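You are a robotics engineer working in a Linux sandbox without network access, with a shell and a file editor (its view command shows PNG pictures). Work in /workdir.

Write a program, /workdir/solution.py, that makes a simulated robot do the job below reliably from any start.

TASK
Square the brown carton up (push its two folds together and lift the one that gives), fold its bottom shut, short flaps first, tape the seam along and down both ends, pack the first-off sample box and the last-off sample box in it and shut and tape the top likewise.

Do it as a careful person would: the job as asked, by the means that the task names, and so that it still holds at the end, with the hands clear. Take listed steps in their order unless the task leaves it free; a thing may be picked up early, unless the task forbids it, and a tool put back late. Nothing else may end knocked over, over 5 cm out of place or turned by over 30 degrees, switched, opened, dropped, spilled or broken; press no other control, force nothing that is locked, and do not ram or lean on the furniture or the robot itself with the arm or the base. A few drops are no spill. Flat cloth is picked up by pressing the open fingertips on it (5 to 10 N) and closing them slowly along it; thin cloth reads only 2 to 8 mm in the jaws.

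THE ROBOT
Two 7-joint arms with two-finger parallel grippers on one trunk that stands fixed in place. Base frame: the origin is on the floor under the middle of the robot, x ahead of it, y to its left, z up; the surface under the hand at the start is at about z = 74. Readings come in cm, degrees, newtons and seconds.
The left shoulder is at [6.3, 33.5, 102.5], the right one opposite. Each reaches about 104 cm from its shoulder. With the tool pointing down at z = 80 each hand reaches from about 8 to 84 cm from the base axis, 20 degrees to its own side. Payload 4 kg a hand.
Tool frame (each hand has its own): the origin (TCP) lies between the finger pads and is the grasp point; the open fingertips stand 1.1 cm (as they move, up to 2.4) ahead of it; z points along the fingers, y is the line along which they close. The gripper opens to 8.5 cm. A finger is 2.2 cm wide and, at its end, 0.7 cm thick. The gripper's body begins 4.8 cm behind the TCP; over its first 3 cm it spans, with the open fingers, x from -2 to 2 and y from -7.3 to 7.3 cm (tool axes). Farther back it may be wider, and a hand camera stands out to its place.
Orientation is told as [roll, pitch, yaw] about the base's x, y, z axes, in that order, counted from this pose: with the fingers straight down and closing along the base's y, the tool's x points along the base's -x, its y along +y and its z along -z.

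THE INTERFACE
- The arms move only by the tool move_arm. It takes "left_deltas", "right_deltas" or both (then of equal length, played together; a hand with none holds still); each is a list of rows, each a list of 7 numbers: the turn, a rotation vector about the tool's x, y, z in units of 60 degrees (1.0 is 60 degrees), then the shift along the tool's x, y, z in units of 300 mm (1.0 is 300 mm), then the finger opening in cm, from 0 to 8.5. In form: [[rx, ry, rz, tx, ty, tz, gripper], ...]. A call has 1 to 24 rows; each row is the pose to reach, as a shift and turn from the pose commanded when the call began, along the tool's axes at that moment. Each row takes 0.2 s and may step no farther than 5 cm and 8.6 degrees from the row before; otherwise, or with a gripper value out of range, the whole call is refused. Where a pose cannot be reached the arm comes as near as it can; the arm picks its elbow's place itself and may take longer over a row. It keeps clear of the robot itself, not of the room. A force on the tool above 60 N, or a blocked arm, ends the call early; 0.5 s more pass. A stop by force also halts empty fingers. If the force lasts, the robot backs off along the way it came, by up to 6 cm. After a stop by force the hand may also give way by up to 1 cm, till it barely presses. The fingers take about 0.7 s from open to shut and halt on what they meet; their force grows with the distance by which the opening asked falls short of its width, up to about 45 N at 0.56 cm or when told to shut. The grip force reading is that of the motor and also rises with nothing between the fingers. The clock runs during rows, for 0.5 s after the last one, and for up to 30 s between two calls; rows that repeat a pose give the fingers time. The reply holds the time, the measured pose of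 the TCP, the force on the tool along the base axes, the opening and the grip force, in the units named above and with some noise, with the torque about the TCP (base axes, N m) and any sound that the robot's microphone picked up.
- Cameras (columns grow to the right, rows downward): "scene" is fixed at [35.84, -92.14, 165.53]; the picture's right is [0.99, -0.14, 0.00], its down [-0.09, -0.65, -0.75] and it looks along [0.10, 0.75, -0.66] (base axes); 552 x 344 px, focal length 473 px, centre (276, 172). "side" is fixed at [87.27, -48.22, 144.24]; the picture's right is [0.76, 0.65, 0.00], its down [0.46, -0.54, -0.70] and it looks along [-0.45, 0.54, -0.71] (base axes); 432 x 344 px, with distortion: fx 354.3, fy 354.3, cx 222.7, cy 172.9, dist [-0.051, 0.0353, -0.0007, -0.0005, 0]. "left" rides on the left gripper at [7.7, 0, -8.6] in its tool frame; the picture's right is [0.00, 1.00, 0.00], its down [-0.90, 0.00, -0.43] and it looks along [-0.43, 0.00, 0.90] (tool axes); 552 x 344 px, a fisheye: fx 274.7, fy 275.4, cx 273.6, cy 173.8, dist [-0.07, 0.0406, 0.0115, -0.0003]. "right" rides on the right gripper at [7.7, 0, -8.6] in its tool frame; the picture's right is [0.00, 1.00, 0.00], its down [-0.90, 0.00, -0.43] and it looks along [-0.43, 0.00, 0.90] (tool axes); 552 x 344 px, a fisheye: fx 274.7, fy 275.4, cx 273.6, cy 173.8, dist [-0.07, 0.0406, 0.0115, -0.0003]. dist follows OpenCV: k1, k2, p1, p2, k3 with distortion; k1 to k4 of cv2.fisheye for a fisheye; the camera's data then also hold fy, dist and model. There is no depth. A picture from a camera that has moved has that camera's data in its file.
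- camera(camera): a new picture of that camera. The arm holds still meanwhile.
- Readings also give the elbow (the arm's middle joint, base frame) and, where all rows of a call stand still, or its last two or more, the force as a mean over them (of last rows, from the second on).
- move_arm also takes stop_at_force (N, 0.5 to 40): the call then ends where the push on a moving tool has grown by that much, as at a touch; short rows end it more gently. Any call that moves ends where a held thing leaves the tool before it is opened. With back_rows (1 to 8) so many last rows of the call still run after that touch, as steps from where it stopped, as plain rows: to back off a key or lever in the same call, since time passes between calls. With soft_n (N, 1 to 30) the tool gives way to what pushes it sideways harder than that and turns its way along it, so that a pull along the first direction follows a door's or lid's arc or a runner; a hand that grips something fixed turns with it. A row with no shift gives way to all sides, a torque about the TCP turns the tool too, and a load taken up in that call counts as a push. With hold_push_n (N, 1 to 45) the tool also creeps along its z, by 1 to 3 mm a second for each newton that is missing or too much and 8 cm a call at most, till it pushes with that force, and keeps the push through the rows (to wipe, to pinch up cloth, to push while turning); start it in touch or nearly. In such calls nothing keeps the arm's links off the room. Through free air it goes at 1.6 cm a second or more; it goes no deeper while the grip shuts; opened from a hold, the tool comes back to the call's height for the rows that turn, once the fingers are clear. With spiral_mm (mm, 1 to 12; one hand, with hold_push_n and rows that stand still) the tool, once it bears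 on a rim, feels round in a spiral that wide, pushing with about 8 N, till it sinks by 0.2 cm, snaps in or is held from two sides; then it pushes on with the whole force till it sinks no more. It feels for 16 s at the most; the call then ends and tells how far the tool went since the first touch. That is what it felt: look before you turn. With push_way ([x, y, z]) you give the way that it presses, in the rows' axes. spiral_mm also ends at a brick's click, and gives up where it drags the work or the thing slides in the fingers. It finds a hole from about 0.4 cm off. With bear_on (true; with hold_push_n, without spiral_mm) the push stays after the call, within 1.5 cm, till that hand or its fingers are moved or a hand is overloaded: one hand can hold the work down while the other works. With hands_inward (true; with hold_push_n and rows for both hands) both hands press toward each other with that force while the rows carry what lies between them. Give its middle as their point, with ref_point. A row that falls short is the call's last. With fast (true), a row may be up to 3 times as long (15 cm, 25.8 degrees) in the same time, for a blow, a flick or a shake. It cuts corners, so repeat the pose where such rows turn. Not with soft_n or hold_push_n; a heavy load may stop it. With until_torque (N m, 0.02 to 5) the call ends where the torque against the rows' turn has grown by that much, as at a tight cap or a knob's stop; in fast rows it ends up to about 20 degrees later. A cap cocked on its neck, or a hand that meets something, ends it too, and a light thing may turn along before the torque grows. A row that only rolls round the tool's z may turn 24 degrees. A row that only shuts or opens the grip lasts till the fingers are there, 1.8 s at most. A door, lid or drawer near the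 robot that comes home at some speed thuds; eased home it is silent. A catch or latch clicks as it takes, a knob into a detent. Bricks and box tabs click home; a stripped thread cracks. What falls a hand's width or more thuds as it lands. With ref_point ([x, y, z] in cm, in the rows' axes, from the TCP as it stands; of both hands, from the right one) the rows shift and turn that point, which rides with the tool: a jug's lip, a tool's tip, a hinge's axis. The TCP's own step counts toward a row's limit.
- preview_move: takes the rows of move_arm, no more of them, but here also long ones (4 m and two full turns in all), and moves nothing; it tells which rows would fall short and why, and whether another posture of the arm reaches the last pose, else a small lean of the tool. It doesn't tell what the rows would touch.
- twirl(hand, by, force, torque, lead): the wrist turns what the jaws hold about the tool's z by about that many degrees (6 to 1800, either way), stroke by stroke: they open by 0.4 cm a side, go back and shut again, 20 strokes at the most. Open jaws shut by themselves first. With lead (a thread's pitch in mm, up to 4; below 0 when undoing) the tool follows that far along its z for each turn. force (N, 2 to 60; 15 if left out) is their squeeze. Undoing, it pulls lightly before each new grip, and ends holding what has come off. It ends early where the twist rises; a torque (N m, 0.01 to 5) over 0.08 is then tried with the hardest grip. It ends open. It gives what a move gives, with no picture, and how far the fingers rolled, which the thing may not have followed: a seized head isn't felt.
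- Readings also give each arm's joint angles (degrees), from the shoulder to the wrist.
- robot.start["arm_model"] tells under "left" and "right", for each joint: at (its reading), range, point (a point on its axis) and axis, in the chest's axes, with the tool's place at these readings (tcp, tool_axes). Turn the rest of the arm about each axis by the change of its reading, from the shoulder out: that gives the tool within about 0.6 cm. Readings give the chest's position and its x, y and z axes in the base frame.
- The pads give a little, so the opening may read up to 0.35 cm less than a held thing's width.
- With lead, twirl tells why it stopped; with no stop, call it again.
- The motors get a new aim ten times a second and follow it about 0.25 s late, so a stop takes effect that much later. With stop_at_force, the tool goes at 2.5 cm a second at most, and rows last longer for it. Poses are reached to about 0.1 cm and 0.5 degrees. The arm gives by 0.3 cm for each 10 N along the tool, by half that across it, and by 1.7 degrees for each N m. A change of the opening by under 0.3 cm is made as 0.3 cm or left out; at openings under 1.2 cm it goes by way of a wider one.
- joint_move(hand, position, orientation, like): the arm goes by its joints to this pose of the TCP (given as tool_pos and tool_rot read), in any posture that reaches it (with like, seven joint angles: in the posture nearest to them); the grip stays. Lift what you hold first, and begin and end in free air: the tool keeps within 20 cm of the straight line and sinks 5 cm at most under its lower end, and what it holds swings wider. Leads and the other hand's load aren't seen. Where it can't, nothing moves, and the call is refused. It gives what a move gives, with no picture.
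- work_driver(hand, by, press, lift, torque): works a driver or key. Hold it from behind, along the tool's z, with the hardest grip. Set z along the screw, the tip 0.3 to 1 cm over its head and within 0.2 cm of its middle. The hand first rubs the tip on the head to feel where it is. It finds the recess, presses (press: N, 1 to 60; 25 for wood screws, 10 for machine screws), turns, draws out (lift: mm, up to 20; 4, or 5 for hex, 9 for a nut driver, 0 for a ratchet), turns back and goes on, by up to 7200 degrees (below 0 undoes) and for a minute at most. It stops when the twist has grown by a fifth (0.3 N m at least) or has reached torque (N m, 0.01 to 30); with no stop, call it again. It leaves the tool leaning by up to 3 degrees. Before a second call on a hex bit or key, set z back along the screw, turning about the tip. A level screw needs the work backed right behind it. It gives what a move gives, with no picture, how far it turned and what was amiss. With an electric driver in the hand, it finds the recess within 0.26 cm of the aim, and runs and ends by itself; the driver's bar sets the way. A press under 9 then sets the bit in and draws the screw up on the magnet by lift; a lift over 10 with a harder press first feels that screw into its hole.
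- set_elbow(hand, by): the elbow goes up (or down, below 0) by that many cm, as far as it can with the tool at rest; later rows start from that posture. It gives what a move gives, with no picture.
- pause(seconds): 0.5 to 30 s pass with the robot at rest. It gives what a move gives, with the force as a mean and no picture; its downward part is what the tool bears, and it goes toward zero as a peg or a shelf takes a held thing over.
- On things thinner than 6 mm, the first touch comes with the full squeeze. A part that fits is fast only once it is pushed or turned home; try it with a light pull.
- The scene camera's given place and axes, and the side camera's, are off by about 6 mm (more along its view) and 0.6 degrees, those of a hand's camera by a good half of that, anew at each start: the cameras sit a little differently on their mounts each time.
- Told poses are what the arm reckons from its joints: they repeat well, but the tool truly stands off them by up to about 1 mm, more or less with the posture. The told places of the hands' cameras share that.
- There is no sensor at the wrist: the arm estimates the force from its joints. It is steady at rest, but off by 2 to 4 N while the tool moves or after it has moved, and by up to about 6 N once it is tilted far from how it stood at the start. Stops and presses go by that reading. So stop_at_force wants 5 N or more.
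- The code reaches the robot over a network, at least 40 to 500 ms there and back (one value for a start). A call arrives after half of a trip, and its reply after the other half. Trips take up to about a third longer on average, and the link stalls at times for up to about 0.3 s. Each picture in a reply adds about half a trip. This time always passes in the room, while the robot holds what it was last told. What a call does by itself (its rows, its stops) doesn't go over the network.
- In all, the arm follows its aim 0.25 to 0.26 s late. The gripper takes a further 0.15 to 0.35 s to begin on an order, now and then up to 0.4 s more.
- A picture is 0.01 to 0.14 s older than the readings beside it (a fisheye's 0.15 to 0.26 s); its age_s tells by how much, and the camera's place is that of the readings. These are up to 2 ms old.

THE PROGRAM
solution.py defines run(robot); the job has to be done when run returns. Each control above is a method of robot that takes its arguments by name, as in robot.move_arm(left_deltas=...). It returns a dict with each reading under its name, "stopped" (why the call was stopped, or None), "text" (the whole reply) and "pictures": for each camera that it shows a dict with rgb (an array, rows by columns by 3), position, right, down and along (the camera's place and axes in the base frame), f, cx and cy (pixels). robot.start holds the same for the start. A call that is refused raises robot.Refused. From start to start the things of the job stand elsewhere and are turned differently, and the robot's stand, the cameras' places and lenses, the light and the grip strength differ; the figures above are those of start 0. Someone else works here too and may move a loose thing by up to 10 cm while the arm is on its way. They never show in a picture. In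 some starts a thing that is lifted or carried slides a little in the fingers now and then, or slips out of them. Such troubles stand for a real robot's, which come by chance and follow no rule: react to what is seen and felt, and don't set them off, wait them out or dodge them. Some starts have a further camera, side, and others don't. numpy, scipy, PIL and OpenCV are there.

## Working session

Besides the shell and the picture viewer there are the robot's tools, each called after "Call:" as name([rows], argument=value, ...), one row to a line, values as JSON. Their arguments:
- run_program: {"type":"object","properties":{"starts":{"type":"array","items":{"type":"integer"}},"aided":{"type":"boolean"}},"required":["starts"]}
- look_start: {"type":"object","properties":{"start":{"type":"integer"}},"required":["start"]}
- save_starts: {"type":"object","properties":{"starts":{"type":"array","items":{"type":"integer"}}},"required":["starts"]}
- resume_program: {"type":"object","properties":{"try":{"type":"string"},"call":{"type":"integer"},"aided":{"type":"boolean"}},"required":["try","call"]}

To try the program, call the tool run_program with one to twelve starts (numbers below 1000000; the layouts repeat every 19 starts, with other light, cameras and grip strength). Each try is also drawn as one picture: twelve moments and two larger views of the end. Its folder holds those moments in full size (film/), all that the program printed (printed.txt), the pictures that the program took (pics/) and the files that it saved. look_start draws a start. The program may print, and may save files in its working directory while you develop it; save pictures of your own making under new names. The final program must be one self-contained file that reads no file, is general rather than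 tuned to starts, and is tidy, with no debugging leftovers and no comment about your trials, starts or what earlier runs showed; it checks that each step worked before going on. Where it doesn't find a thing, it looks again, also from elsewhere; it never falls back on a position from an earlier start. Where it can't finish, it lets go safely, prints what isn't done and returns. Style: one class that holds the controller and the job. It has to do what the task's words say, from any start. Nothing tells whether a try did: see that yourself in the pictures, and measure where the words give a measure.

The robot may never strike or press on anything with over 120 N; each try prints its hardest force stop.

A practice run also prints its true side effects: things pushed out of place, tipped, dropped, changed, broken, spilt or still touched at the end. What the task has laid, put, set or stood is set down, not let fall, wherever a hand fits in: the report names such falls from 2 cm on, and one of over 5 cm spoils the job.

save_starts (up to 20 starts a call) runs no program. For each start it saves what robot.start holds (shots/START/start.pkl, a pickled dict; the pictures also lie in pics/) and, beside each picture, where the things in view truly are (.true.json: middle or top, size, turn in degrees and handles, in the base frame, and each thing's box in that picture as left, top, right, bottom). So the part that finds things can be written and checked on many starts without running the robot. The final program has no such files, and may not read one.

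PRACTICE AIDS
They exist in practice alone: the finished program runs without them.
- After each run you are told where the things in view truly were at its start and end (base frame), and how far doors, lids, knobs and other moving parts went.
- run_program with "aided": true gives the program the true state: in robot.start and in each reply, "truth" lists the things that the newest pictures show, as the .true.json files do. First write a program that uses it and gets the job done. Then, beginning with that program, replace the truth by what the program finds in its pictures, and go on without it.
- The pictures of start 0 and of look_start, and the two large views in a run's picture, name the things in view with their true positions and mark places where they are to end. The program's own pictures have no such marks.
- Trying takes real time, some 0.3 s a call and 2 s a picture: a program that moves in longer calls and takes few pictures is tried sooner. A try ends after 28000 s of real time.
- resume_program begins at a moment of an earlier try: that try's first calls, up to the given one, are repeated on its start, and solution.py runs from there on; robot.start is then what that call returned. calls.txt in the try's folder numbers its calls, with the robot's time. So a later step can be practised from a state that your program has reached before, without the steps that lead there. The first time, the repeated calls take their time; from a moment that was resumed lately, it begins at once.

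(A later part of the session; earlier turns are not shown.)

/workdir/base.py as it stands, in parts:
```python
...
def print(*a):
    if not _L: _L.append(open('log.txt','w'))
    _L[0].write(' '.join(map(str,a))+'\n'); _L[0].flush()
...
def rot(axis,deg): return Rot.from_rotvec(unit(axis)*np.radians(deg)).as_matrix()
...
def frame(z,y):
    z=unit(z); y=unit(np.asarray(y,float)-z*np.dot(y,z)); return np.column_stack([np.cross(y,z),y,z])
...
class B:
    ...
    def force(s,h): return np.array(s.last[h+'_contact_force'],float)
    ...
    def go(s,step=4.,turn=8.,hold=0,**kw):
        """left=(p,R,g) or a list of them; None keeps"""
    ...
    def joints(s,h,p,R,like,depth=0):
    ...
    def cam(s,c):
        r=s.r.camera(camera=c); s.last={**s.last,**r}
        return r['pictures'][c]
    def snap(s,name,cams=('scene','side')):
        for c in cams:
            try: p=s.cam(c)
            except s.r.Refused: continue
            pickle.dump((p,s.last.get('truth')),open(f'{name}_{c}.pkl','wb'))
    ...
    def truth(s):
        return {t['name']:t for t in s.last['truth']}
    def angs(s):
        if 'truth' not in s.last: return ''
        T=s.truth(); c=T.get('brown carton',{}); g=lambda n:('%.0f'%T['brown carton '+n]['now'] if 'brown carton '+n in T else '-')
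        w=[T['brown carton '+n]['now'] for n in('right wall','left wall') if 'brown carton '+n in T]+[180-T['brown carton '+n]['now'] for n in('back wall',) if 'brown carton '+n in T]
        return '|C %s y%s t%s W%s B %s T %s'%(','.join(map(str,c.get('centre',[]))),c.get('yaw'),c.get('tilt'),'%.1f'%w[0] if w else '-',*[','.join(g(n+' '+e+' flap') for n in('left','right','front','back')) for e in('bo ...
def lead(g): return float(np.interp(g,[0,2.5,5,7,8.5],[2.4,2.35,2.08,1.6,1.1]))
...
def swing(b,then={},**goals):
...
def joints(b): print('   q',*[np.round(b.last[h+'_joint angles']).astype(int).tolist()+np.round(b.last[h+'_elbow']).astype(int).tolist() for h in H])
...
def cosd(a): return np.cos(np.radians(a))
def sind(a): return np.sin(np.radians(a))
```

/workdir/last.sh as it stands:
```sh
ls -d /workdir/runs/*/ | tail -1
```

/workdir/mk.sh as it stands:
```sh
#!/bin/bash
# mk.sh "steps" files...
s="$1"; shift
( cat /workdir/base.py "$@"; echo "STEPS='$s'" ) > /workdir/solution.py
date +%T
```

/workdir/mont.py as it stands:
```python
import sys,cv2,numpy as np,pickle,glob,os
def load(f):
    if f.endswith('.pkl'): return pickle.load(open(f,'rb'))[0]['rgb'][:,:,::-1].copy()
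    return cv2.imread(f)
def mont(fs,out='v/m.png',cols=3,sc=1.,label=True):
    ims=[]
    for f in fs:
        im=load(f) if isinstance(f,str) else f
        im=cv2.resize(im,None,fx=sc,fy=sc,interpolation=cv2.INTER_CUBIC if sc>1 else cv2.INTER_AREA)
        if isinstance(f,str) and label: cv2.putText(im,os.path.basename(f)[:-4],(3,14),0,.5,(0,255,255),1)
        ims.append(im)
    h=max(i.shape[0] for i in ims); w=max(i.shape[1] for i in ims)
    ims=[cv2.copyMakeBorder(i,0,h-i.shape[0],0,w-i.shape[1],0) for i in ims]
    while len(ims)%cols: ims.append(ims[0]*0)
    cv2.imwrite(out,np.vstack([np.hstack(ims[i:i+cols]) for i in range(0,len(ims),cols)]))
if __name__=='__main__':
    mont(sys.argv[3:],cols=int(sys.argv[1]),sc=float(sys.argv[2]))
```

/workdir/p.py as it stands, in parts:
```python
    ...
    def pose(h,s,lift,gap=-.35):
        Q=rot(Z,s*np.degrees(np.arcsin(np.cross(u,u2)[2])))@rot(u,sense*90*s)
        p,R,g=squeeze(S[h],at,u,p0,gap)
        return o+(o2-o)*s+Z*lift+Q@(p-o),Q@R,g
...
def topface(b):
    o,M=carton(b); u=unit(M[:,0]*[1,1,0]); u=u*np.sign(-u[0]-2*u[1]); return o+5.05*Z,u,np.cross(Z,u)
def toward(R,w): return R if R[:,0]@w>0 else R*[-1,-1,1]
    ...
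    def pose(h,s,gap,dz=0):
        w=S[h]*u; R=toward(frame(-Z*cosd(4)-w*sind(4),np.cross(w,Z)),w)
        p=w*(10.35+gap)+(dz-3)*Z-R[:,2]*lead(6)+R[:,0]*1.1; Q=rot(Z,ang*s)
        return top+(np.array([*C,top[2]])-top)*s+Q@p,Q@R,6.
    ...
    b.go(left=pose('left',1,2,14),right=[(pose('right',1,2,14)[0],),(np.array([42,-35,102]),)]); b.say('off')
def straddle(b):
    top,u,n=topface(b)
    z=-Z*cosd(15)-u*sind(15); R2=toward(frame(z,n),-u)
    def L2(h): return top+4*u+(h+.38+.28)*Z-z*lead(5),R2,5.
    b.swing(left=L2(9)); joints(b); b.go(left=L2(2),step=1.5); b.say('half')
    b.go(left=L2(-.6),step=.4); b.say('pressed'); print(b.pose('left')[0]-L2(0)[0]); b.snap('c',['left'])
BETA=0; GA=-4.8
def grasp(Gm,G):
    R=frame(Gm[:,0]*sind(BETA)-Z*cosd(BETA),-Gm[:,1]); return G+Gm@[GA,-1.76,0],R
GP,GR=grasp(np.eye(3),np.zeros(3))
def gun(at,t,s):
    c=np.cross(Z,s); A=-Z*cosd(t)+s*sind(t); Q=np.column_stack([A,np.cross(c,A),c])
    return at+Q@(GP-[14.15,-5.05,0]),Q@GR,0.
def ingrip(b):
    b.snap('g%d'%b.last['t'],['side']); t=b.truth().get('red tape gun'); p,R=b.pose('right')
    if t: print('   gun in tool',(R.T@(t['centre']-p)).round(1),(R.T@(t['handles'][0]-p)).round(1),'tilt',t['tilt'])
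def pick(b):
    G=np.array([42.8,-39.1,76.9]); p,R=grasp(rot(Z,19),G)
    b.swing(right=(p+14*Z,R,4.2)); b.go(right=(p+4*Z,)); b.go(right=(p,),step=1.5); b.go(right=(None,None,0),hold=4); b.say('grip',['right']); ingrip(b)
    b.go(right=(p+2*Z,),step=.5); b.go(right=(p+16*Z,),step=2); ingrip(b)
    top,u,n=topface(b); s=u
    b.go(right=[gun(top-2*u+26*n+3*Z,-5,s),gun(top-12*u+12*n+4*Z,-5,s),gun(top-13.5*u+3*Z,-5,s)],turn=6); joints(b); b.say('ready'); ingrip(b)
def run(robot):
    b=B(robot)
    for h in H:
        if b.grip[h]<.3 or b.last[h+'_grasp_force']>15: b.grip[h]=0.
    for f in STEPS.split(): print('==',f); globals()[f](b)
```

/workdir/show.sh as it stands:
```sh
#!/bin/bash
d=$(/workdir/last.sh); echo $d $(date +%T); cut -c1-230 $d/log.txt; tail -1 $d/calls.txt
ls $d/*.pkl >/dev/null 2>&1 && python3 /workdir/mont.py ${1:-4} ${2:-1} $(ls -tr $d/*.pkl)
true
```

```bash
cd /workdir && ./show.sh 2 1.3
```

```text
/workdir/runs/022_start3/ 07:00:07
== shorts
   carton [45.   0.  86.1] u [-0.01 -1.   -0.  ] v [-0.  0. -1.] e 0.33 n11
118 t70 |l 45.1,5.7,91.8 F -0,1,3 g0.0 |r 45.0,-5.6,91.9 F 2,0,5 g0.0 |C 37.9,0.4,86.1 y-91.0 t90 W87.2 B 112,111,-0,-0 T 0,-0,1,0
45 t78 |l 45.1,9.0,96.2 F 0,2,0 g0.0 |r 44.9,-8.9,96.2 F 2,3,-2 g0.0 |C 37.8,0.5,86.1 y-91.0 t90 W87.2 B 66,66,-0,-0 T 0,-0,1,0
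== longs
   carton [45.   0.1 86.1] u [-0.03 -1.   -0.  ] v [-0.  0. -1.] e 0.34 n11
shorts held t87 |l 47.8,0.0,91.7 F -1,-1,3 g8.5 |r 37.4,-13.7,98.6 F 0,2,-1 g3.0 |C 37.8,0.4,86.1 y-91.0 t90 W87.3 B 94,94,-0,-0 T 0,-0,1,0
pinched t92 |l 47.7,0.0,91.7 F -2,0,3 g8.5 |r 37.5,-9.3,96.3 F 0,2,-2 g0.4 |C 37.7,0.5,86.1 y-91.0 t90 W87.3 B 94,94,-0,-0 T 0,-0,1,0
50 t94 |l 47.7,0.0,91.7 F 1,1,2 g8.5 |r 41.4,-9.4,94.6 F -2,-1,2 g0.4 |C 37.8,0.5,86.2 y-91.0 t90 W87.4 B 94,94,49,-0 T 0,-0,1,0
   q [30, 42, -9, 59, 6, 80, -36, 31, 19, 134] [-9, 47, -6, 104, -57, 83, 99, 36, -38, 131]
far 45 t98 |l 50.1,0.2,96.3 F 7,2,2 g8.6 |r 41.1,-9.5,94.5 F -5,-1,-1 g0.4 |C 37.4,0.3,86.2 y-91.0 t90 W89.0 B 88,86,50,35 T 0,-0,1,0
far 90 t100 |l 46.6,0.1,92.5 F 3,0,3 g8.5 |r 42.2,-9.4,92.9 F -1,1,-1 g0.4 |C 37.5,0.4,86.2 y-90.0 t90 W88.3 B 90,90,71,90 T 0,-0,1,0
held t109 |l 46.6,0.1,92.5 F 2,0,3 g8.5 |r 42.3,-9.4,92.9 F -2,1,-0 g0.4 |C 37.5,0.4,86.2 y-90.0 t90 W88.3 B 90,90,71,90 T 0,-0,1,1
off t115 |l 48.9,-0.0,101.3 F 1,-0,1 g8.5 |r 43.6,-16.6,102.6 F 2,2,-1 g2.0 |C 37.8,0.4,86.1 y-91.0 t90 W88.5 B 87,88,40,52 T 0,-0,1,1
== yaw
   carton [45.   0.1 86.1] u [-0.03 -1.   -0.  ] v [-0.  0. -1.] e 0.31 n11
squeeze t122 |l 45.3,11.7,90.0 F 1,7,0 g6.0 |r 44.7,-11.5,90.0 F 0,-6,-2 g6.0 |C 37.8,0.3,86.1 y-91.0 t90 W89.3 B 86,87,40,51 T 0,-0,1,1
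yawed t127 |l 54.0,5.9,90.4 F 5,2,-0 g6.0 |r 34.0,-5.7,90.5 F -4,-3,-3 g6.0 |C 40.4,6.3,86.7 y-149.0 t91 W89.4 B 86,87,39,49 T 0,-0,1,1
   q [24, 41, -6, 73, 1, 68, -59, 32, 22, 134] [81, 24, 48, 114, -23, 48, -170, 10, -16, 141]
off t132 |l 55.7,6.8,103.9 F -1,1,1 g6.0 |r 42.0,-35.0,102.0 F -0,1,0 g6.0 |C 40.4,6.2,86.1 y-150.0 t90 W89.4 B 86,87,39,49 T 0,-0,1,1
== straddle
   carton [43.9  0.  86.1] u [-0.86 -0.5  -0.  ] v [ 0.  0. -1.] e 0.29 n11
   q [53, 24, -3, 81, 17, 75, -91, 17, 19, 141] [58, 16, 80, 106, -20, 70, -122, 13, -23, 143]
half t136 |l 40.0,-2.3,96.0 F 0,0,4 g5.1 |r 42.0,-35.0,102.0 F -0,-0,-0 g6.0 |C 39.5,7.5,86.1 y-150.0 t90 W89.6 B 88,88,69,53 T 0,-0,4,1
pressed t138 |l 40.1,-2.4,93.8 F 1,-1,10 g5.2 |r 42.0,-35.0,102.0 F -0,-0,-0 g6.0 |C 39.6,7.5,86.1 y-150.0 t90 W89.6 B 89,89,86,86 T 0,-0,3,2
[ 0.06299841 -0.13311615 -0.07624009]
== pick
grip t148 |r 38.7,-42.3,76.8 F -0,-1,-2 g2.2 |C 39.5,7.5,86.1 y-150.0 t90 W89.6 B 90,89,87,86 T 0,-0,3,2
   gun in tool [ 4.9 -1.8 -0.1] [-4.5 -0.  -0. ] tilt 0
   gun in tool [ 5.4 -1.8  2.4] [-2.5 -0.  -2.5] tilt 32
   carton [43.1  1.3 86.1] u [-0.87 -0.5  -0.  ] v [ 0.  0. -1.] e 0.28 n11
   >> right hand out of reach, approached as far as the arm can: row 10 (row 10: joint 6 at its end (1 is at the shoulder); short by 0.5 cm and 1.0 degrees)
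   >> right hand out of reach, approached as far as the arm can: row 1 (row 1: joint 6 at its end (1 is at the shoulder); short by 3.0 cm and 5.0 degrees)
   q [54, 29, -2, 91, 19, 60, -96, 19, 17, 139] [-27, 57, -48, 50, -2, 117, -30, 37, -50, 126]
ready t157 |l 40.1,-2.4,93.7 F 1,-1,9 g5.2 |r 49.7,-29.5,103.8 F 0,1,-5 g2.2 |C 39.5,7.5,86.1 y-150.0 t90 W89.5 B 90,89,87,86 T 0,-0,3,1
   gun in tool [ 5.4 -1.8  2.4] [-2.5  0.  -2.6] tilt 79
60 157.5 s camera
```

```bash
cd /workdir && sed -n '/^def run/,$p' runs/013_start3/solution.py | head -30; cut -c1-250 runs/013_start3/log.txt | head -20; sed -n '/^def run/,$p' runs/012_start3/solution.py | head -12; cut -c1-250 runs/012_start3/log.txt | head -12; python3 mont.py 2 1.8 runs/002_start0/gun[2-5]_right.pkl
```

```text
def run(robot):
    b=B(robot)
    G=np.array([42.8,-39.1,76.9]); a=rot(Z,19)@X; bb=np.cross(Z,a)
    R=frame(-Z,-bb); p=G-6*a-1.76*bb
    b.jump('right',p+12*Z,R,like=[-38,17,-27,117,10,48,24]); b.go(right=(p+4*Z,None,5.)); b.go(right=(p+.0*Z,),step=1.5); b.go(right=(None,None,0),hold=4); b.say('grip',['right'])
    Rg=R.T@np.column_stack([a,bb,Z]); rl=R.T@(G+14.15*a-5.05*bb-p)
    b.go(right=(p+14*Z,),step=2,hold=2); b.say('lift',['right']); print(b.last['right_moment'],b.truth().get('red tape gun'))
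    s=-X; c=np.cross(Z,s)
    def gun(at,t):
        t=np.radians(t); A=-Z*np.cos(t)+s*np.sin(t); Q=np.column_stack([A,np.cross(c,A),c])@Rg.T
        return np.array(at)-Q@rl,Q
    y=-40
    b.go(right=[gun([62,y,88],-70),gun([58,y,80],-20)])
    b.jump('left',*look(np.array([52,-20,84.]),[53,y,79]))
    def say(t):
        b.say(t,['right']); print('     M',b.last['right_moment'],b.last['right_grasp_force'],np.round(b.pose('right')[0]+b.pose('right')[1]@rl,2),[t for n,t in b.truth().items() if 'tape' in n])
    b.snap('a',['left']); say('a')
    b.go(right=gun([58,y,76.5],-20),step=2)
    b.go(right=gun([58,y,74],-20),step=.3,stop_at_force=6); say('touch')
    z=(b.pose('right')[0]+b.pose('right')[1]@rl)[2]; print(z)
    for x in (57,55,52,48,44):
        b.go(right=gun([x,y,z-.2],-20),step=1); say(x)
        if x in(55,48): b.snap(f'b{100-x}',['left'])
    for t in (0,15,25,32,38):
        b.go(right=gun([44,y,z-.2],t),turn=4); say(f't{t}')
    b.snap('c',['left'])
    b.go(right=gun([41,y,z+1],38),step=.5); say('pull'); b.snap('d',['left'])
    b.go(right=gun([41,y,z+5],10),step=1); say('pull'); b.snap('e',['left'])
jump right [-37.  18. -24. 120.  11.  44.  25.] [-36.5, 18.2, -23.5, 120.1, 10.1, 43.7, 25.5] None
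grip t11 |r 37.8,-42.7,76.9 F -0,-0,-1 g2.2 |C 43.5,1.8,74.2 y-79.0 t0 W2.0 B -,-0,0,0 T -,-0,-,0
lift t14 |r 37.6,-42.7,90.9 F 1,2,-4 g2.2 |C 43.5,1.8,74.2 y-79.0 t0 W2.0 B -,-0,-,0 T -,-0,-,0
[-0.39, 0.39, 0.04] {'name': 'red tape gun', 'centre': [42.8, -39.1, 90.8], 'size': [30.7, 12.5, 5.8], 'yaw': 19.0, 'tilt': 1, 'foot_top_z': [87.5, 94.1], 'handles': [[34.5, -43.8, 91.0]]}
def run(robot):
    b=B(robot)
    G=np.array([42.8,-39.1,76.9]); a=rot(Z,19)@X; bb=np.cross(Z,a)
    R=frame(-Z,bb); p=G-5*a-1.76*bb
    b.jump('right',p+12*Z,R); b.go(right=(p+4*Z,None,5.)); b.snap('pre',['right']); b.go(right=(p+.6*Z,),step=1.5); b.go(right=(None,None,0),hold=4); b.say('grip',['right'])
    Rg=R.T@np.column_stack([a,bb,Z]); rl=R.T@(G+14.15*a-5.05*bb-p-.6*Z)
    b.go(right=(p+14*Z,),step=2,hold=2); b.say('lift',['right']); print(b.last['right_moment'],b.truth().get('red tape gun'))
    s=-X; c=np.cross(Z,s)
    def gun(at,t):
        t=np.radians(t); A=-Z*np.cos(t)+s*np.sin(t); Q=np.column_stack([A,np.cross(c,A),c])@Rg.T
        return np.array(at)-Q@rl,Q
    b.jump('right',*gun([58,-36,82],-20))
jump right [  15.   19.   39.  121.  -17.   46. -126.] [15.7, 19.7, 41.0, 120.6, -18.3, 45.8, -124.2] None
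grip t20 |r 38.5,-42.5,77.5 F -1,1,2 g2.2 |C 43.5,1.8,74.2 y-79.0 t0 W2.0 B -,-0,0,0 T -,-0,-,0
lift t22 |r 38.6,-42.4,90.9 F -0,1,-7 g2.2 |C 43.5,1.8,74.2 y-79.0 t0 W2.0 B -,-0,-,0 T -,-0,-,0
[-0.45, 0.27, 0.14] {'name': 'red tape gun', 'centre': [42.9, -39.1, 90.2], 'size': [30.7, 12.5, 5.8], 'yaw': 19.0, 'tilt': 1, 'foot_top_z': [87.0, 93.3], 'handles': [[34.6, -43.8, 90.3]]}
```

View /workdir/v/m.png

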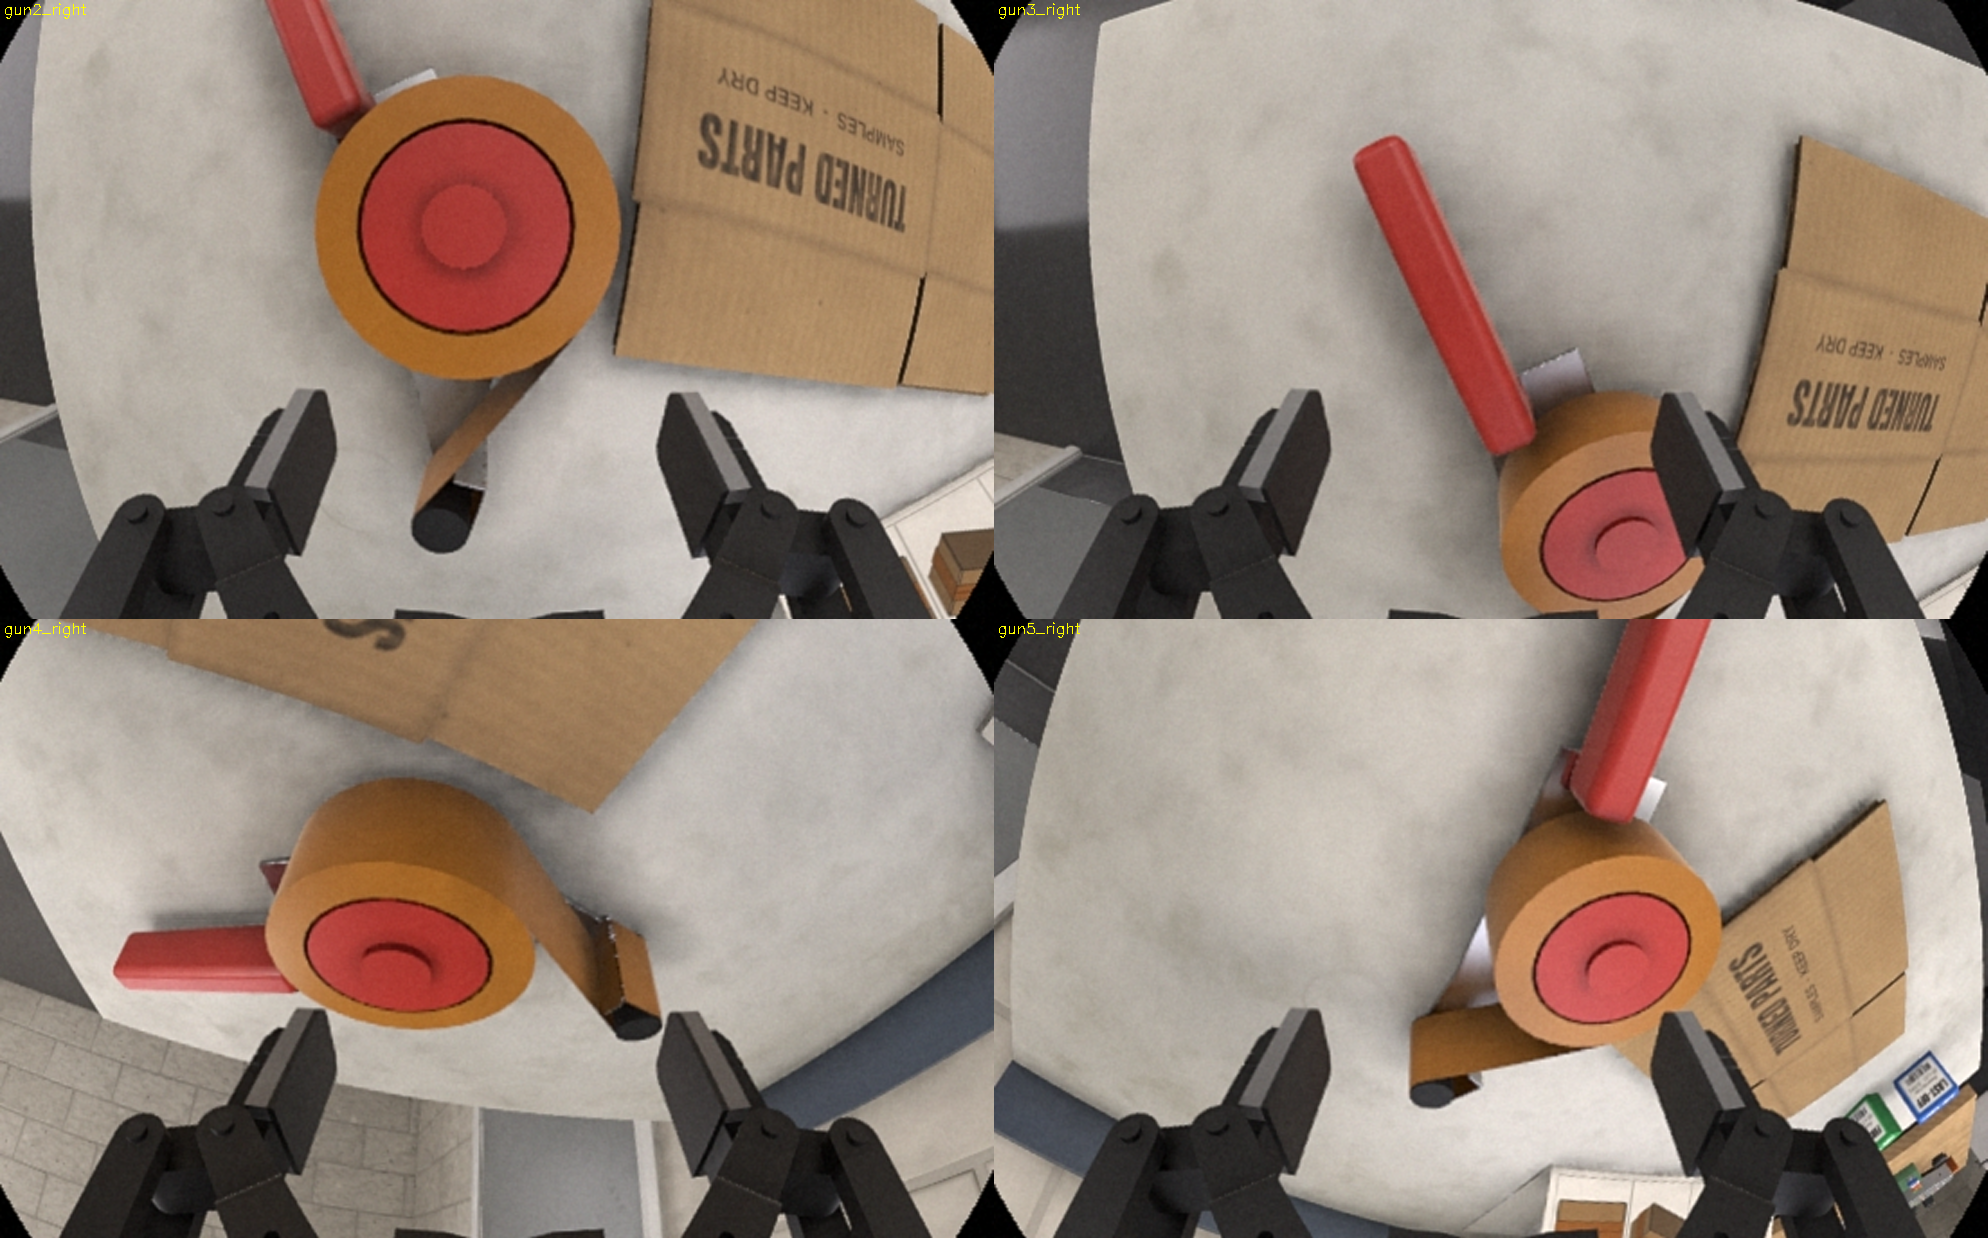

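```bash
cd /workdir && awk '$2>128 && $2<140' runs/022_start3/calls.txt
python3 - <<'E'
s=open('p.py').read()
i=s.index('def straddle'); 
new='''def straddle(b):
    top,u,n=topface(b)
    z=-Z*cosd(15)-u*sind(15); R2=toward(frame(z,n),u)
    def L2(t,h=0):
        g=2*(7-5.2*sind(t)-.35*cosd(t)); return top+3*u+(h+5.2*cosd(t)+.35*sind(t)+.28)*Z-z*lead(g),R2,g
    b.swing(left=L2(38,5)); joints(b); b.go(left=[L2(t) for t in (38,45,52,60,68,76,83,90)],step=.5); b.say('half')
    b.go(left=L2(90,-.8),step=.4); b.say('pressed')
BETA=0; GA=-4.2; GC=.8
def grasp(Gm,G):
    R=frame(Gm[:,0]*sind(BETA)-Z*cosd(BETA),-Gm[:,1]); return G+Gm@[GA,-1.76,GC],R
GP,GR=grasp(np.eye(3),np.zeros(3))
def gun(at,t,s):
    c=np.cross(Z,s); A=-Z*cosd(t)+s*sind(t); Q=np.column_stack([A,np.cross(c,A),c])
    return at+Q@(GP-[14.15,-5.05,0]),Q@GR,0.
def ingrip(b):
    b.cam('scene'); t=b.truth().get('red tape gun'); p,R=b.pose('right')
    if t: print('   gun in tool',(R.T@(t['centre']-p)).round(1),(R.T@(t['handles'][0]-p)).round(1),'tilt',t['tilt'])
def pick(b):
    G=np.array([42.8,-39.1,76.9]); p,R=grasp(rot(Z,19),G)
    b.swing(right=(p+14*Z,R,4.2)); b.go(right=(p+4*Z,)); b.go(right=(p,),step=1.5); b.go(right=(None,None,0),hold=4); b.say('grip',['right'])
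    b.go(right=(p+2*Z,),step=.5); b.go(right=(p+22*Z,),step=2.5); ingrip(b); assert b.truth()['red tape gun']['tilt']<6
    top,u,n=topface(b); s=u
    b.go(right=[(np.array([46,-22,114.]),gun(top,-5,rot(Z,-15)@s)[1]),gun(top-12*u+6*n+4*Z,-5,s),gun(top-13.5*u+3*Z,-5,s)],turn=6); joints(b); b.say('ready'); ingrip(b)
def tape1(b):
    top,u,n=topface(b); s=u
    def say(t):
        p,R=b.pose('right'); at=p-R@GR.T@(GP-[14.15,-5.05,0])-top
        print(t,'t%.0f'%b.last['t'],'roller',np.round([at@u,at@n,at[2]],2),'F',np.round([b.force('right')@e for e in (u,n,Z)],1),'M%.2f'%(b.last['right_moment']@n),'g',b.last['right_finger_gap'],'FL',np.round([b.force('left')@e for e in (u,n,Z)],1),b.angs(),[t for k,t in b.truth().items() if 'tape' in k and 'gun' not in k])
    G=lambda a,z,t=-5: gun(top+a*u+z*Z,t,s)
    b.go(right=G(-13,-5),step=2); say('down')
    for a in (-11.6,-11.2,-10.8): b.go(right=G(a,-5),step=.3,hold=1); say(a)
    b.go(right=G(-10.8,-2),step=.6); say('up'); b.snap('a')
    b.go(right=[G(-10.8,0),G(-10.6,.7),G(-10,1.1),G(-9,1.1)],step=.4); say('corner')
    b.go(right=G(-5,1.1),step=.6); say('top'); b.snap('b')
'''
j=s.index('def run(robot)')
open('p.py','w').write(s[:i]+new+s[j:])
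E
./mk.sh "straddle pick tape1" p.py
```

```text
44 128.6 s move_arm
45 131.7 s move_arm
46 133.3 s move_arm
47 135.8 s move_arm
48 138.4 s move_arm
49 138.5 s camera
07:01:52
```

Call:
resume_program(try="runs/022_start3", call=45, aided=true)

```text
start 3: the program ran to its end; ended at 179 s after 24 calls; force stops 0; side effects: sample carton back bottom is still touched; sample carton front bottom is still touched; sample tape gun is still touched; picture: runs/023_start3/film.png
truly, at the start (base frame, cm): brown carton middle [43.5, 1.8, 74.2], turned -79.0 degrees; first-off sample box middle [33.0, 26.8, 77.4], turned 150.0 degrees; brown carton inside top [39.1, 0.9, 81.3], turned -79.0 degrees; last-off sample box middle [54.5, 23.0, 77.4], turned 91.0 degrees; brown carton back wall middle [46.2, -11.9, 75.1], turned to 178.0 degrees (shut 90.0, open 0.0); brown carton back bottom flap middle [37.8, -13.6, 75.1], turned to 0.0 degrees (shut 90.0, open 0.0); brown carton right wall middle [46.8, -14.9, 74.4], turned to 2.0 degrees (shut 90.0, open 0.0); brown carton back top flap middle [54.7, -10.2, 75.1], turned to 0.0 degrees (shut 90.0, open 0.0); brown carton right bottom flap middle [38.7, -16.5, 74.4], turned to -0.0 degrees (shut 90.0, open 0.0); brown carton right top flap middle [54.9, -13.2, 74.4], turned to -0.0 degrees (shut 90.0, open 0.0); brown carton left wall middle [42.9, 4.8, 74.8], turned to 2.0 degrees (shut 90.0, open 0.0); brown carton front bottom flap middle [35.0, 0.1, 74.2], turned to 0.0 degrees (shut 90.0, open 0.0); brown carton left bottom flap middle [34.8, 3.1, 74.8], turned to 0.0 degrees (shut 90.0, open 0.0); brown carton front top flap middle [51.9, 3.5, 74.2], turned to 0.0 degrees (shut 90.0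, open 0.0); brown carton left top flap middle [51.0, 6.4, 74.8], turned to 0.0 degrees (shut 90.0, open 0.0); leaflet middle [75.4, -3.9, 87.3], turned -91.0 degrees
truly, at the end (base frame, cm): brown carton middle [40.5, 6.0, 86.1], turned -150.0 degrees; first-off sample box middle [33.0, 26.8, 77.4], turned 150.0 degrees; brown carton inside top [44.1, -0.2, 90.6], turned -150.0 degrees; last-off sample box middle [54.5, 23.0, 77.4], turned 91.0 degrees; brown carton right bottom flap middle [38.3, -3.6, 90.8], turned to 90.0 degrees (shut 90.0, open 0.0); brown carton front bottom flap middle [42.3, 2.9, 91.2], turned to 90.3 degrees (shut 90.0, open 0.0); brown carton back bottom flap middle [45.9, -3.4, 91.2], turned to 90.3 degrees (shut 90.0, open 0.0); red tape gun middle [51.7, 4.2, 107.1], turned 30.0 degrees; brown carton right wall middle [35.3, -5.4, 86.1], turned to 89.7 degrees (shut 90.0, open 0.0); brown carton left bottom flap middle [49.8, 3.1, 90.8], turned to 90.0 degrees (shut 90.0, open 0.0); brown carton back wall middle [47.7, -6.4, 86.1], turned to 90.3 degrees (shut 90.0, open 0.0); brown carton left wall middle [52.9, 4.9, 86.1], turned to 89.7 degrees (shut 90.0, open 0.0); brown carton right top flap middle [35.2, -5.3, 77.9], turned to -0.0 degrees (shut 90.0, open 0.0); brown carton front top flap middle [40.5, 6.0, 77.5], turned to 0.6 degrees (shut 90.0, open 0.0); brown carton back top flap middle [47.6, -6.4, 77.5], turned to 1.6 degrees (shut 90.0, open 0.0); brown carton left top flap middle [52.9, 4.9, 77.9], turned to 0.0 degrees (shut 90.0, open 0.0)
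truly, parts that move: brown carton back wall turns from 90 (shut) to 0 (open) degrees: 178 at the start, 90.3 to 178 on the way, 90.3 at the end; brown carton back bottom flap turns from 90 (shut) to 0 (open) degrees: 0 at the start, -0.2 to 90.3 on the way, 90.3 at the end; brown carton right wall turns from 90 (shut) to 0 (open) degrees: 2 at the start, 2 to 89.7 on the way, 89.7 at the end; brown carton back top flap turns from 90 (shut) to 0 (open) degrees: 0 at the start, 0 to 1.6 on the way, 1.6 at the end; brown carton right bottom flap turns from 90 (shut) to 0 (open) degrees: -0 at the start, -0 to 111.8 on the way, 90 at the end; brown carton right top flap turns from 90 (shut) to 0 (open) degrees: -0 at the start, -0 to -0 on the way, -0 at the end; brown carton left wall turns from 90 (shut) to 0 (open) degrees: 2 at the start, 2 to 89.7 on the way, 89.7 at the end; brown carton front bottom flap turns from 90 (shut) to 0 (open) degrees: 0 at the start, -0.3 to 90.3 on the way, 90.3 at the end
```

```bash
cd /workdir && ./show.sh 2 1.6
```

```text
/workdir/runs/023_start3/ 07:05:01
== straddle
   carton [43.9  0.  86.1] u [-0.86 -0.5  -0.  ] v [ 0.  0. -1.] e 0.29 n11
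   q [28, 31, -43, 80, 36, 80, 76, 25, 24, 139] [58, 16, 80, 106, -20, 70, -122, 13, -23, 143]
half t142 |l 40.9,-1.9,94.4 F 2,1,9 g3.6 |r 42.0,-35.0,102.0 F 1,1,-2 g6.0 |C 40.5,6.0,86.1 y-150.0 t90 W89.7 B 89,89,83,84 T 0,-0,1,2
pressed t143 |l 40.9,-1.9,93.8 F 0,2,11 g3.6 |r 42.0,-35.0,102.0 F 0,1,-2 g6.0 |C 40.5,6.0,86.1 y-150.0 t90 W89.7 B 90,90,90,90 T 0,-0,1,2
== pick
grip t153 |r 39.3,-42.3,77.7 F -1,2,-1 g2.2 |C 40.5,6.0,86.1 y-150.0 t90 W89.7 B 90,90,90,90 T 0,-0,1,2
   gun in tool [ 4.4 -1.8  0.9] [-5.   0.   0.9] tilt 0
   carton [44.1 -0.2 86.1] u [-0.86 -0.5  -0.  ] v [ 0.  0. -1.] e 0.28 n11
   q [30, 35, -40, 90, 40, 68, 68, 27, 22, 137] [2, 67, -30, 40, -60, 98, -73, 45, -32, 119]
ready t165 |l 40.9,-1.9,93.8 F 0,2,11 g3.6 |r 57.7,6.7,112.6 F 2,-2,-4 g2.2 |C 40.5,6.0,86.1 y-150.0 t90 W89.7 B 90,90,90,90 T 0,-0,1,2
   gun in tool [ 4.4 -1.7  0.8] [-5.   0.   0.8] tilt 90
== tape1
   carton [44.1 -0.2 86.1] u [-0.86 -0.5  -0.  ] v [ 0.  0. -1.] e 0.28 n11
down t167 roller [-13.07   0.17  -5.16] F [-0.4  1.1 -5.2] M0.10 g 2.21 FL [-0.9 -1.4 10.7] |C 40.5,6.0,86.1 y-150.0 t90 W89.7 B 90,90,90,90 T 0,-0,1,2 []
-11.6 t169 roller [-11.63   0.27  -5.12] F [-3.5 -1.  -6.2] M-0.00 g 2.21 FL [-1.  -1.6 10.8] |C 40.5,6.0,86.1 y-150.0 t90 W89.7 B 90,90,90,90 T 0,-0,1,2 []
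-11.2 t170 roller [-11.53   0.26  -5.15] F [-4.2  1.7 -6.3] M0.51 g 2.21 FL [-1.1 -1.2 10.7] |C 40.5,6.0,86.1 y-150.0 t90 W89.7 B 90,90,90,90 T 0,-0,1,2 []
-10.8 t172 roller [-11.39   0.25  -5.15] F [-5.1  2.  -3.7] M0.88 g 2.21 FL [-0.8 -1.3 10.9] |C 40.5,6.0,86.1 y-150.0 t90 W89.7 B 90,90,90,90 T 0,-0,1,2 []
up t173 roller [-11.34   0.26  -2.31] F [-6.7  0.6 -8.2] M0.63 g 2.21 FL [-0.6 -1.2 10.8] |C 40.5,6.0,86.1 y-150.0 t90 W89.7 B 90,90,90,90 T 0,-0,1,2 []
   >> heard: rip, rip
corner t177 roller [-9.74  0.2   1.27] F [-7.4  1.  -1.2] M1.07 g 2.28 FL [-0.6 -1.5 10.7] |C 40.5,6.0,86.1 y-150.0 t90 W89.7 B 90,90,90,90 T 0,-0,1,2 []
   >> heard: rip
top t179 roller [-5.02  0.01  1.51] F [-5.2  0.7  4. ] M0.11 g 2.21 FL [-0.8 -1.4 10.6] |C 40.5,6.0,86.1 y-150.0 t90 W89.7 B 90,90,90,90 T 0,-0,1,2 []
69 179.1 s camera
```

View /workdir/v/m.png

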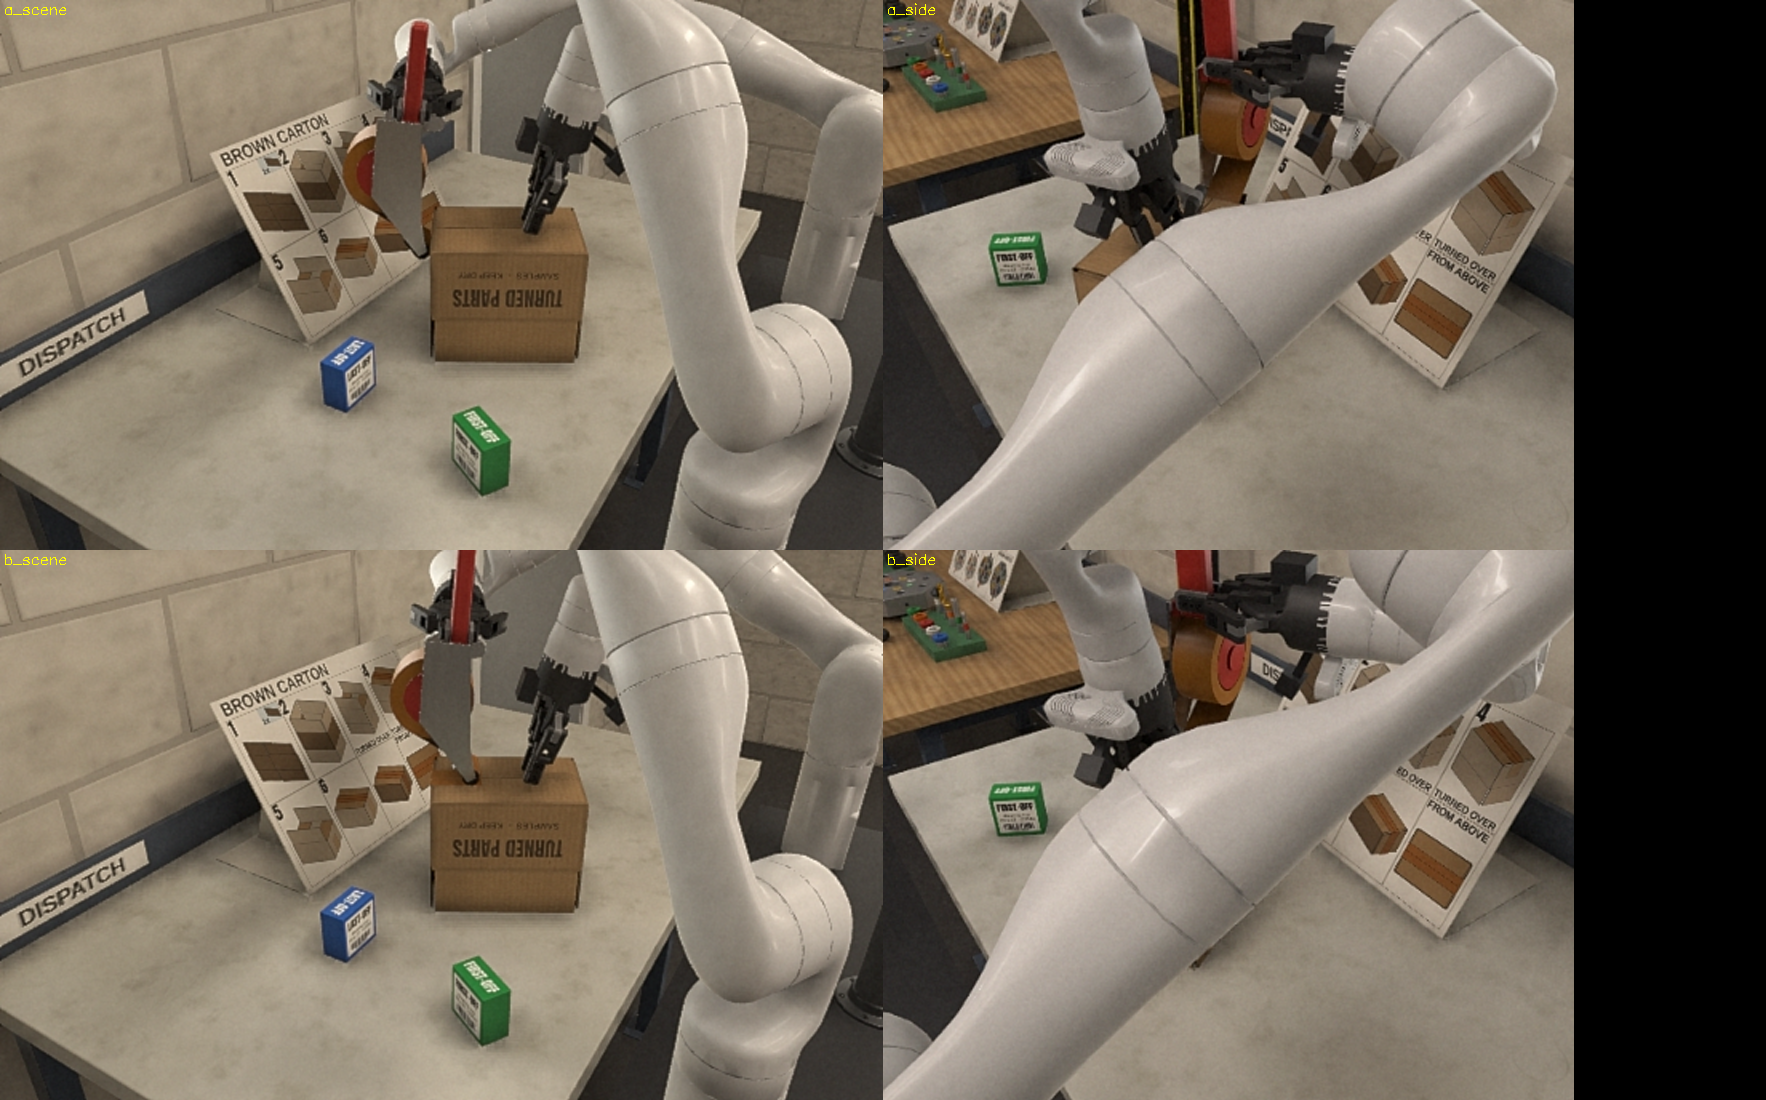

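```bash
cd /workdir
python3 - <<'E'
s=open('p.py').read()
i=s.index('def tape1'); j=s.index('def run(robot)')
new='''def teller(b,top,u,n):
    def say(t):
        p,R=b.pose('right'); at=p-R@GR.T@(GP-[14.15,-5.05,0])-top
        print(t,'t%.0f'%b.last['t'],'roller',np.round([at@u,at@n,at[2]],2),'F',np.round([b.force('right')@e for e in (u,n,Z)],1),'M%.2f'%(b.last['right_moment']@n),'g',b.last['right_finger_gap'],'FL',np.round([b.force('left')@e for e in (u,n,Z)],1),b.angs()[:40])
    return say
def tape1(b):
    top,u,n=topface(b); s=u; say=teller(b,top,u,n)
    G=lambda a,z,t=-5: gun(top+a*u+z*Z,t,s)
    b.go(right=G(-13,-5),step=2); say('down')
    for a in (-11.6,-11.2,-10.8): b.go(right=G(a,-5),step=.3,hold=1); say(a)
    b.go(right=G(-10.8,-2),step=.6); say('up'); b.snap('a')
    b.go(right=[G(-10.8,0),G(-10.6,.7),G(-10,1.1),G(-9,1.1)],step=.4); say('corner')
    b.go(right=G(-5,1.1),step=.6); say('top'); b.snap('b')
def tape2(b):
    b.cam('scene'); top,u,n=topface(b); s=u; say=teller(b,top,u,n)
    G=lambda a,z,t=-5: gun(top+a*u+z*Z,t,s)
    z=-Z*cosd(30)+n*sind(30); R=toward(frame(z,u),-n)
    L=lambda h,y=-5:(top+y*n+(h+.35+.55)*Z-z*1.1,R,8.5)
    b.go(left=(b.cmd['left'][0]+4*Z,),right=G(-5,1.1),step=1); say('left off')
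    b.go(left=(b.cmd['left'][0]-8*n+2*Z,)); b.swing(left=L(5,-7)); b.snap('a',['left']); b.go(left=L(1.5)); b.go(left=L(-.6),step=.4); say('left on'); joints(b)
    b.go(right=G(2,1.05,-25),step=.8); say(2)
    b.go(right=G(9,.95,-52),step=.8); say(9); b.snap('b',['left'])
    b.go(right=[G(10,.9,-52),G(10.7,.6,-52),G(11,0,-52)],step=.4); say('corner')
    b.go(right=G(11,-5,-52),step=.6); say('down'); joints(b); b.snap('c',['scene'])
    for t in (-46,-40,-34,-28):
        b.go(right=G(11.2+(t+52)*.04,-5,t),turn=3,hold=1); say(t)
    b.go(right=G(12.2,-6.5,-28),step=.5); say('pull')
    b.go(right=G(15,-6,-28),step=.5); say('away'); b.snap('d',['scene'])
'''
open('p.py','w').write(s[:i]+new+s[j:])
E
./mk.sh "tape2" p.py
```

```text
07:05:48
```

Call:
resume_program(try="runs/023_start3", call=67, aided=true)

```text
start 3: the program ran to its end; ended at 210 s after 20 calls; force stops 0; side effects: sample carton front bottom is still touched; sample tape gun is still touched; picture: runs/024_start3/film.png
truly, at the start (base frame, cm): brown carton middle [43.5, 1.8, 74.2], turned -79.0 degrees; first-off sample box middle [33.0, 26.8, 77.4], turned 150.0 degrees; brown carton inside top [39.1, 0.9, 81.3], turned -79.0 degrees; last-off sample box middle [54.5, 23.0, 77.4], turned 91.0 degrees; brown carton back wall middle [46.2, -11.9, 75.1], turned to 178.0 degrees (shut 90.0, open 0.0); brown carton back bottom flap middle [37.8, -13.6, 75.1], turned to 0.0 degrees (shut 90.0, open 0.0); brown carton right wall middle [46.8, -14.9, 74.4], turned to 2.0 degrees (shut 90.0, open 0.0); brown carton back top flap middle [54.7, -10.2, 75.1], turned to 0.0 degrees (shut 90.0, open 0.0); brown carton right bottom flap middle [38.7, -16.5, 74.4],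 turned to -0.0 degrees (shut 90.0, open 0.0); brown carton right top flap middle [54.9, -13.2, 74.4], turned to -0.0 degrees (shut 90.0, open 0.0); brown carton left wall middle [42.9, 4.8, 74.8], turned to 2.0 degrees (shut 90.0, open 0.0); brown carton front bottom flap middle [35.0, 0.1, 74.2], turned to 0.0 degrees (shut 90.0, open 0.0); brown carton left bottom flap middle [34.8, 3.1, 74.8], turned to 0.0 degrees (shut 90.0, open 0.0); brown carton front top flap middle [51.9, 3.5, 74.2], turned to 0.0 degrees (shut 90.0, open 0.0); brown carton left top flap middle [51.0, 6.4, 74.8], turned to 0.0 degrees (shut 90.0, open 0.0); leaflet middle [75.4, -3.9, 87.3], turned -91.0 degrees
truly, at the end (base frame, cm): brown carton middle [40.6, 5.8, 86.1], turned -150.0 degrees; first-off sample box middle [33.0, 26.8, 77.4], turned 150.0 degrees; brown carton inside top [44.2, -0.4, 90.6], turned -150.0 degrees; last-off sample box middle [54.5, 23.0, 77.4], turned 91.0 degrees; brown carton front bottom flap middle [42.4, 2.7, 91.2], turned to 90.3 degrees (shut 90.0, open 0.0); red tape gun middle [30.7, -8.2, 102.6], turned 29.0 degrees; brown carton left bottom flap middle [49.9, 2.9, 90.8], turned to 90.0 degrees (shut 90.0, open 0.0); brown carton right bottom flap middle [38.5, -3.8, 90.8], turned to 90.0 degrees (shut 90.0, open 0.0); brown carton back bottom flap middle [46.0, -3.6, 91.2], turned to 90.3 degrees (shut 90.0, open 0.0); brown carton left wall middle [53.0, 4.7, 86.1], turned to 89.7 degrees (shut 90.0, open 0.0); brown carton right wall middle [35.4, -5.6, 86.1], turned to 89.7 degrees (shut 90.0, open 0.0); brown carton back wall middle [47.8, -6.6, 86.1], turned to 90.3 degrees (shut 90.0, open 0.0); brown carton front top flap middle [40.5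, 5.9, 77.5], turned to -1.2 degrees (shut 90.0, open 0.0); brown carton left top flap middle [53.0, 4.7, 77.9], turned to 0.0 degrees (shut 90.0, open 0.0); brown carton right top flap middle [35.4, -5.5, 77.9], turned to -0.0 degrees (shut 90.0, open 0.0); brown carton back top flap middle [47.7, -6.5, 77.5], turned to 3.4 degrees (shut 90.0, open 0.0)
truly, parts that move: brown carton back wall turns from 90 (shut) to 0 (open) degrees: 178 at the start, 90.3 to 178 on the way, 90.3 at the end; brown carton back bottom flap turns from 90 (shut) to 0 (open) degrees: 0 at the start, 0 to 90.3 on the way, 90.3 at the end; brown carton right wall turns from 90 (shut) to 0 (open) degrees: 2 at the start, 2 to 89.7 on the way, 89.7 at the end; brown carton back top flap turns from 90 (shut) to 0 (open) degrees: 0 at the start, 0 to 3.4 on the way, 3.4 at the end; brown carton right bottom flap turns from 90 (shut) to 0 (open) degrees: -0 at the start, -0 to 90 on the way, 90 at the end; brown carton right top flap turns from 90 (shut) to 0 (open) degrees: -0 at the start, -0 to -0 on the way, -0 at the end; brown carton left wall turns from 90 (shut) to 0 (open) degrees: 2 at the start, 2 to 89.7 on the way, 89.7 at the end; brown carton front bottom flap turns from 90 (shut) to 0 (open) degrees: 0 at the start, 0 to 90.4 on the way, 90.3 at the end
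```

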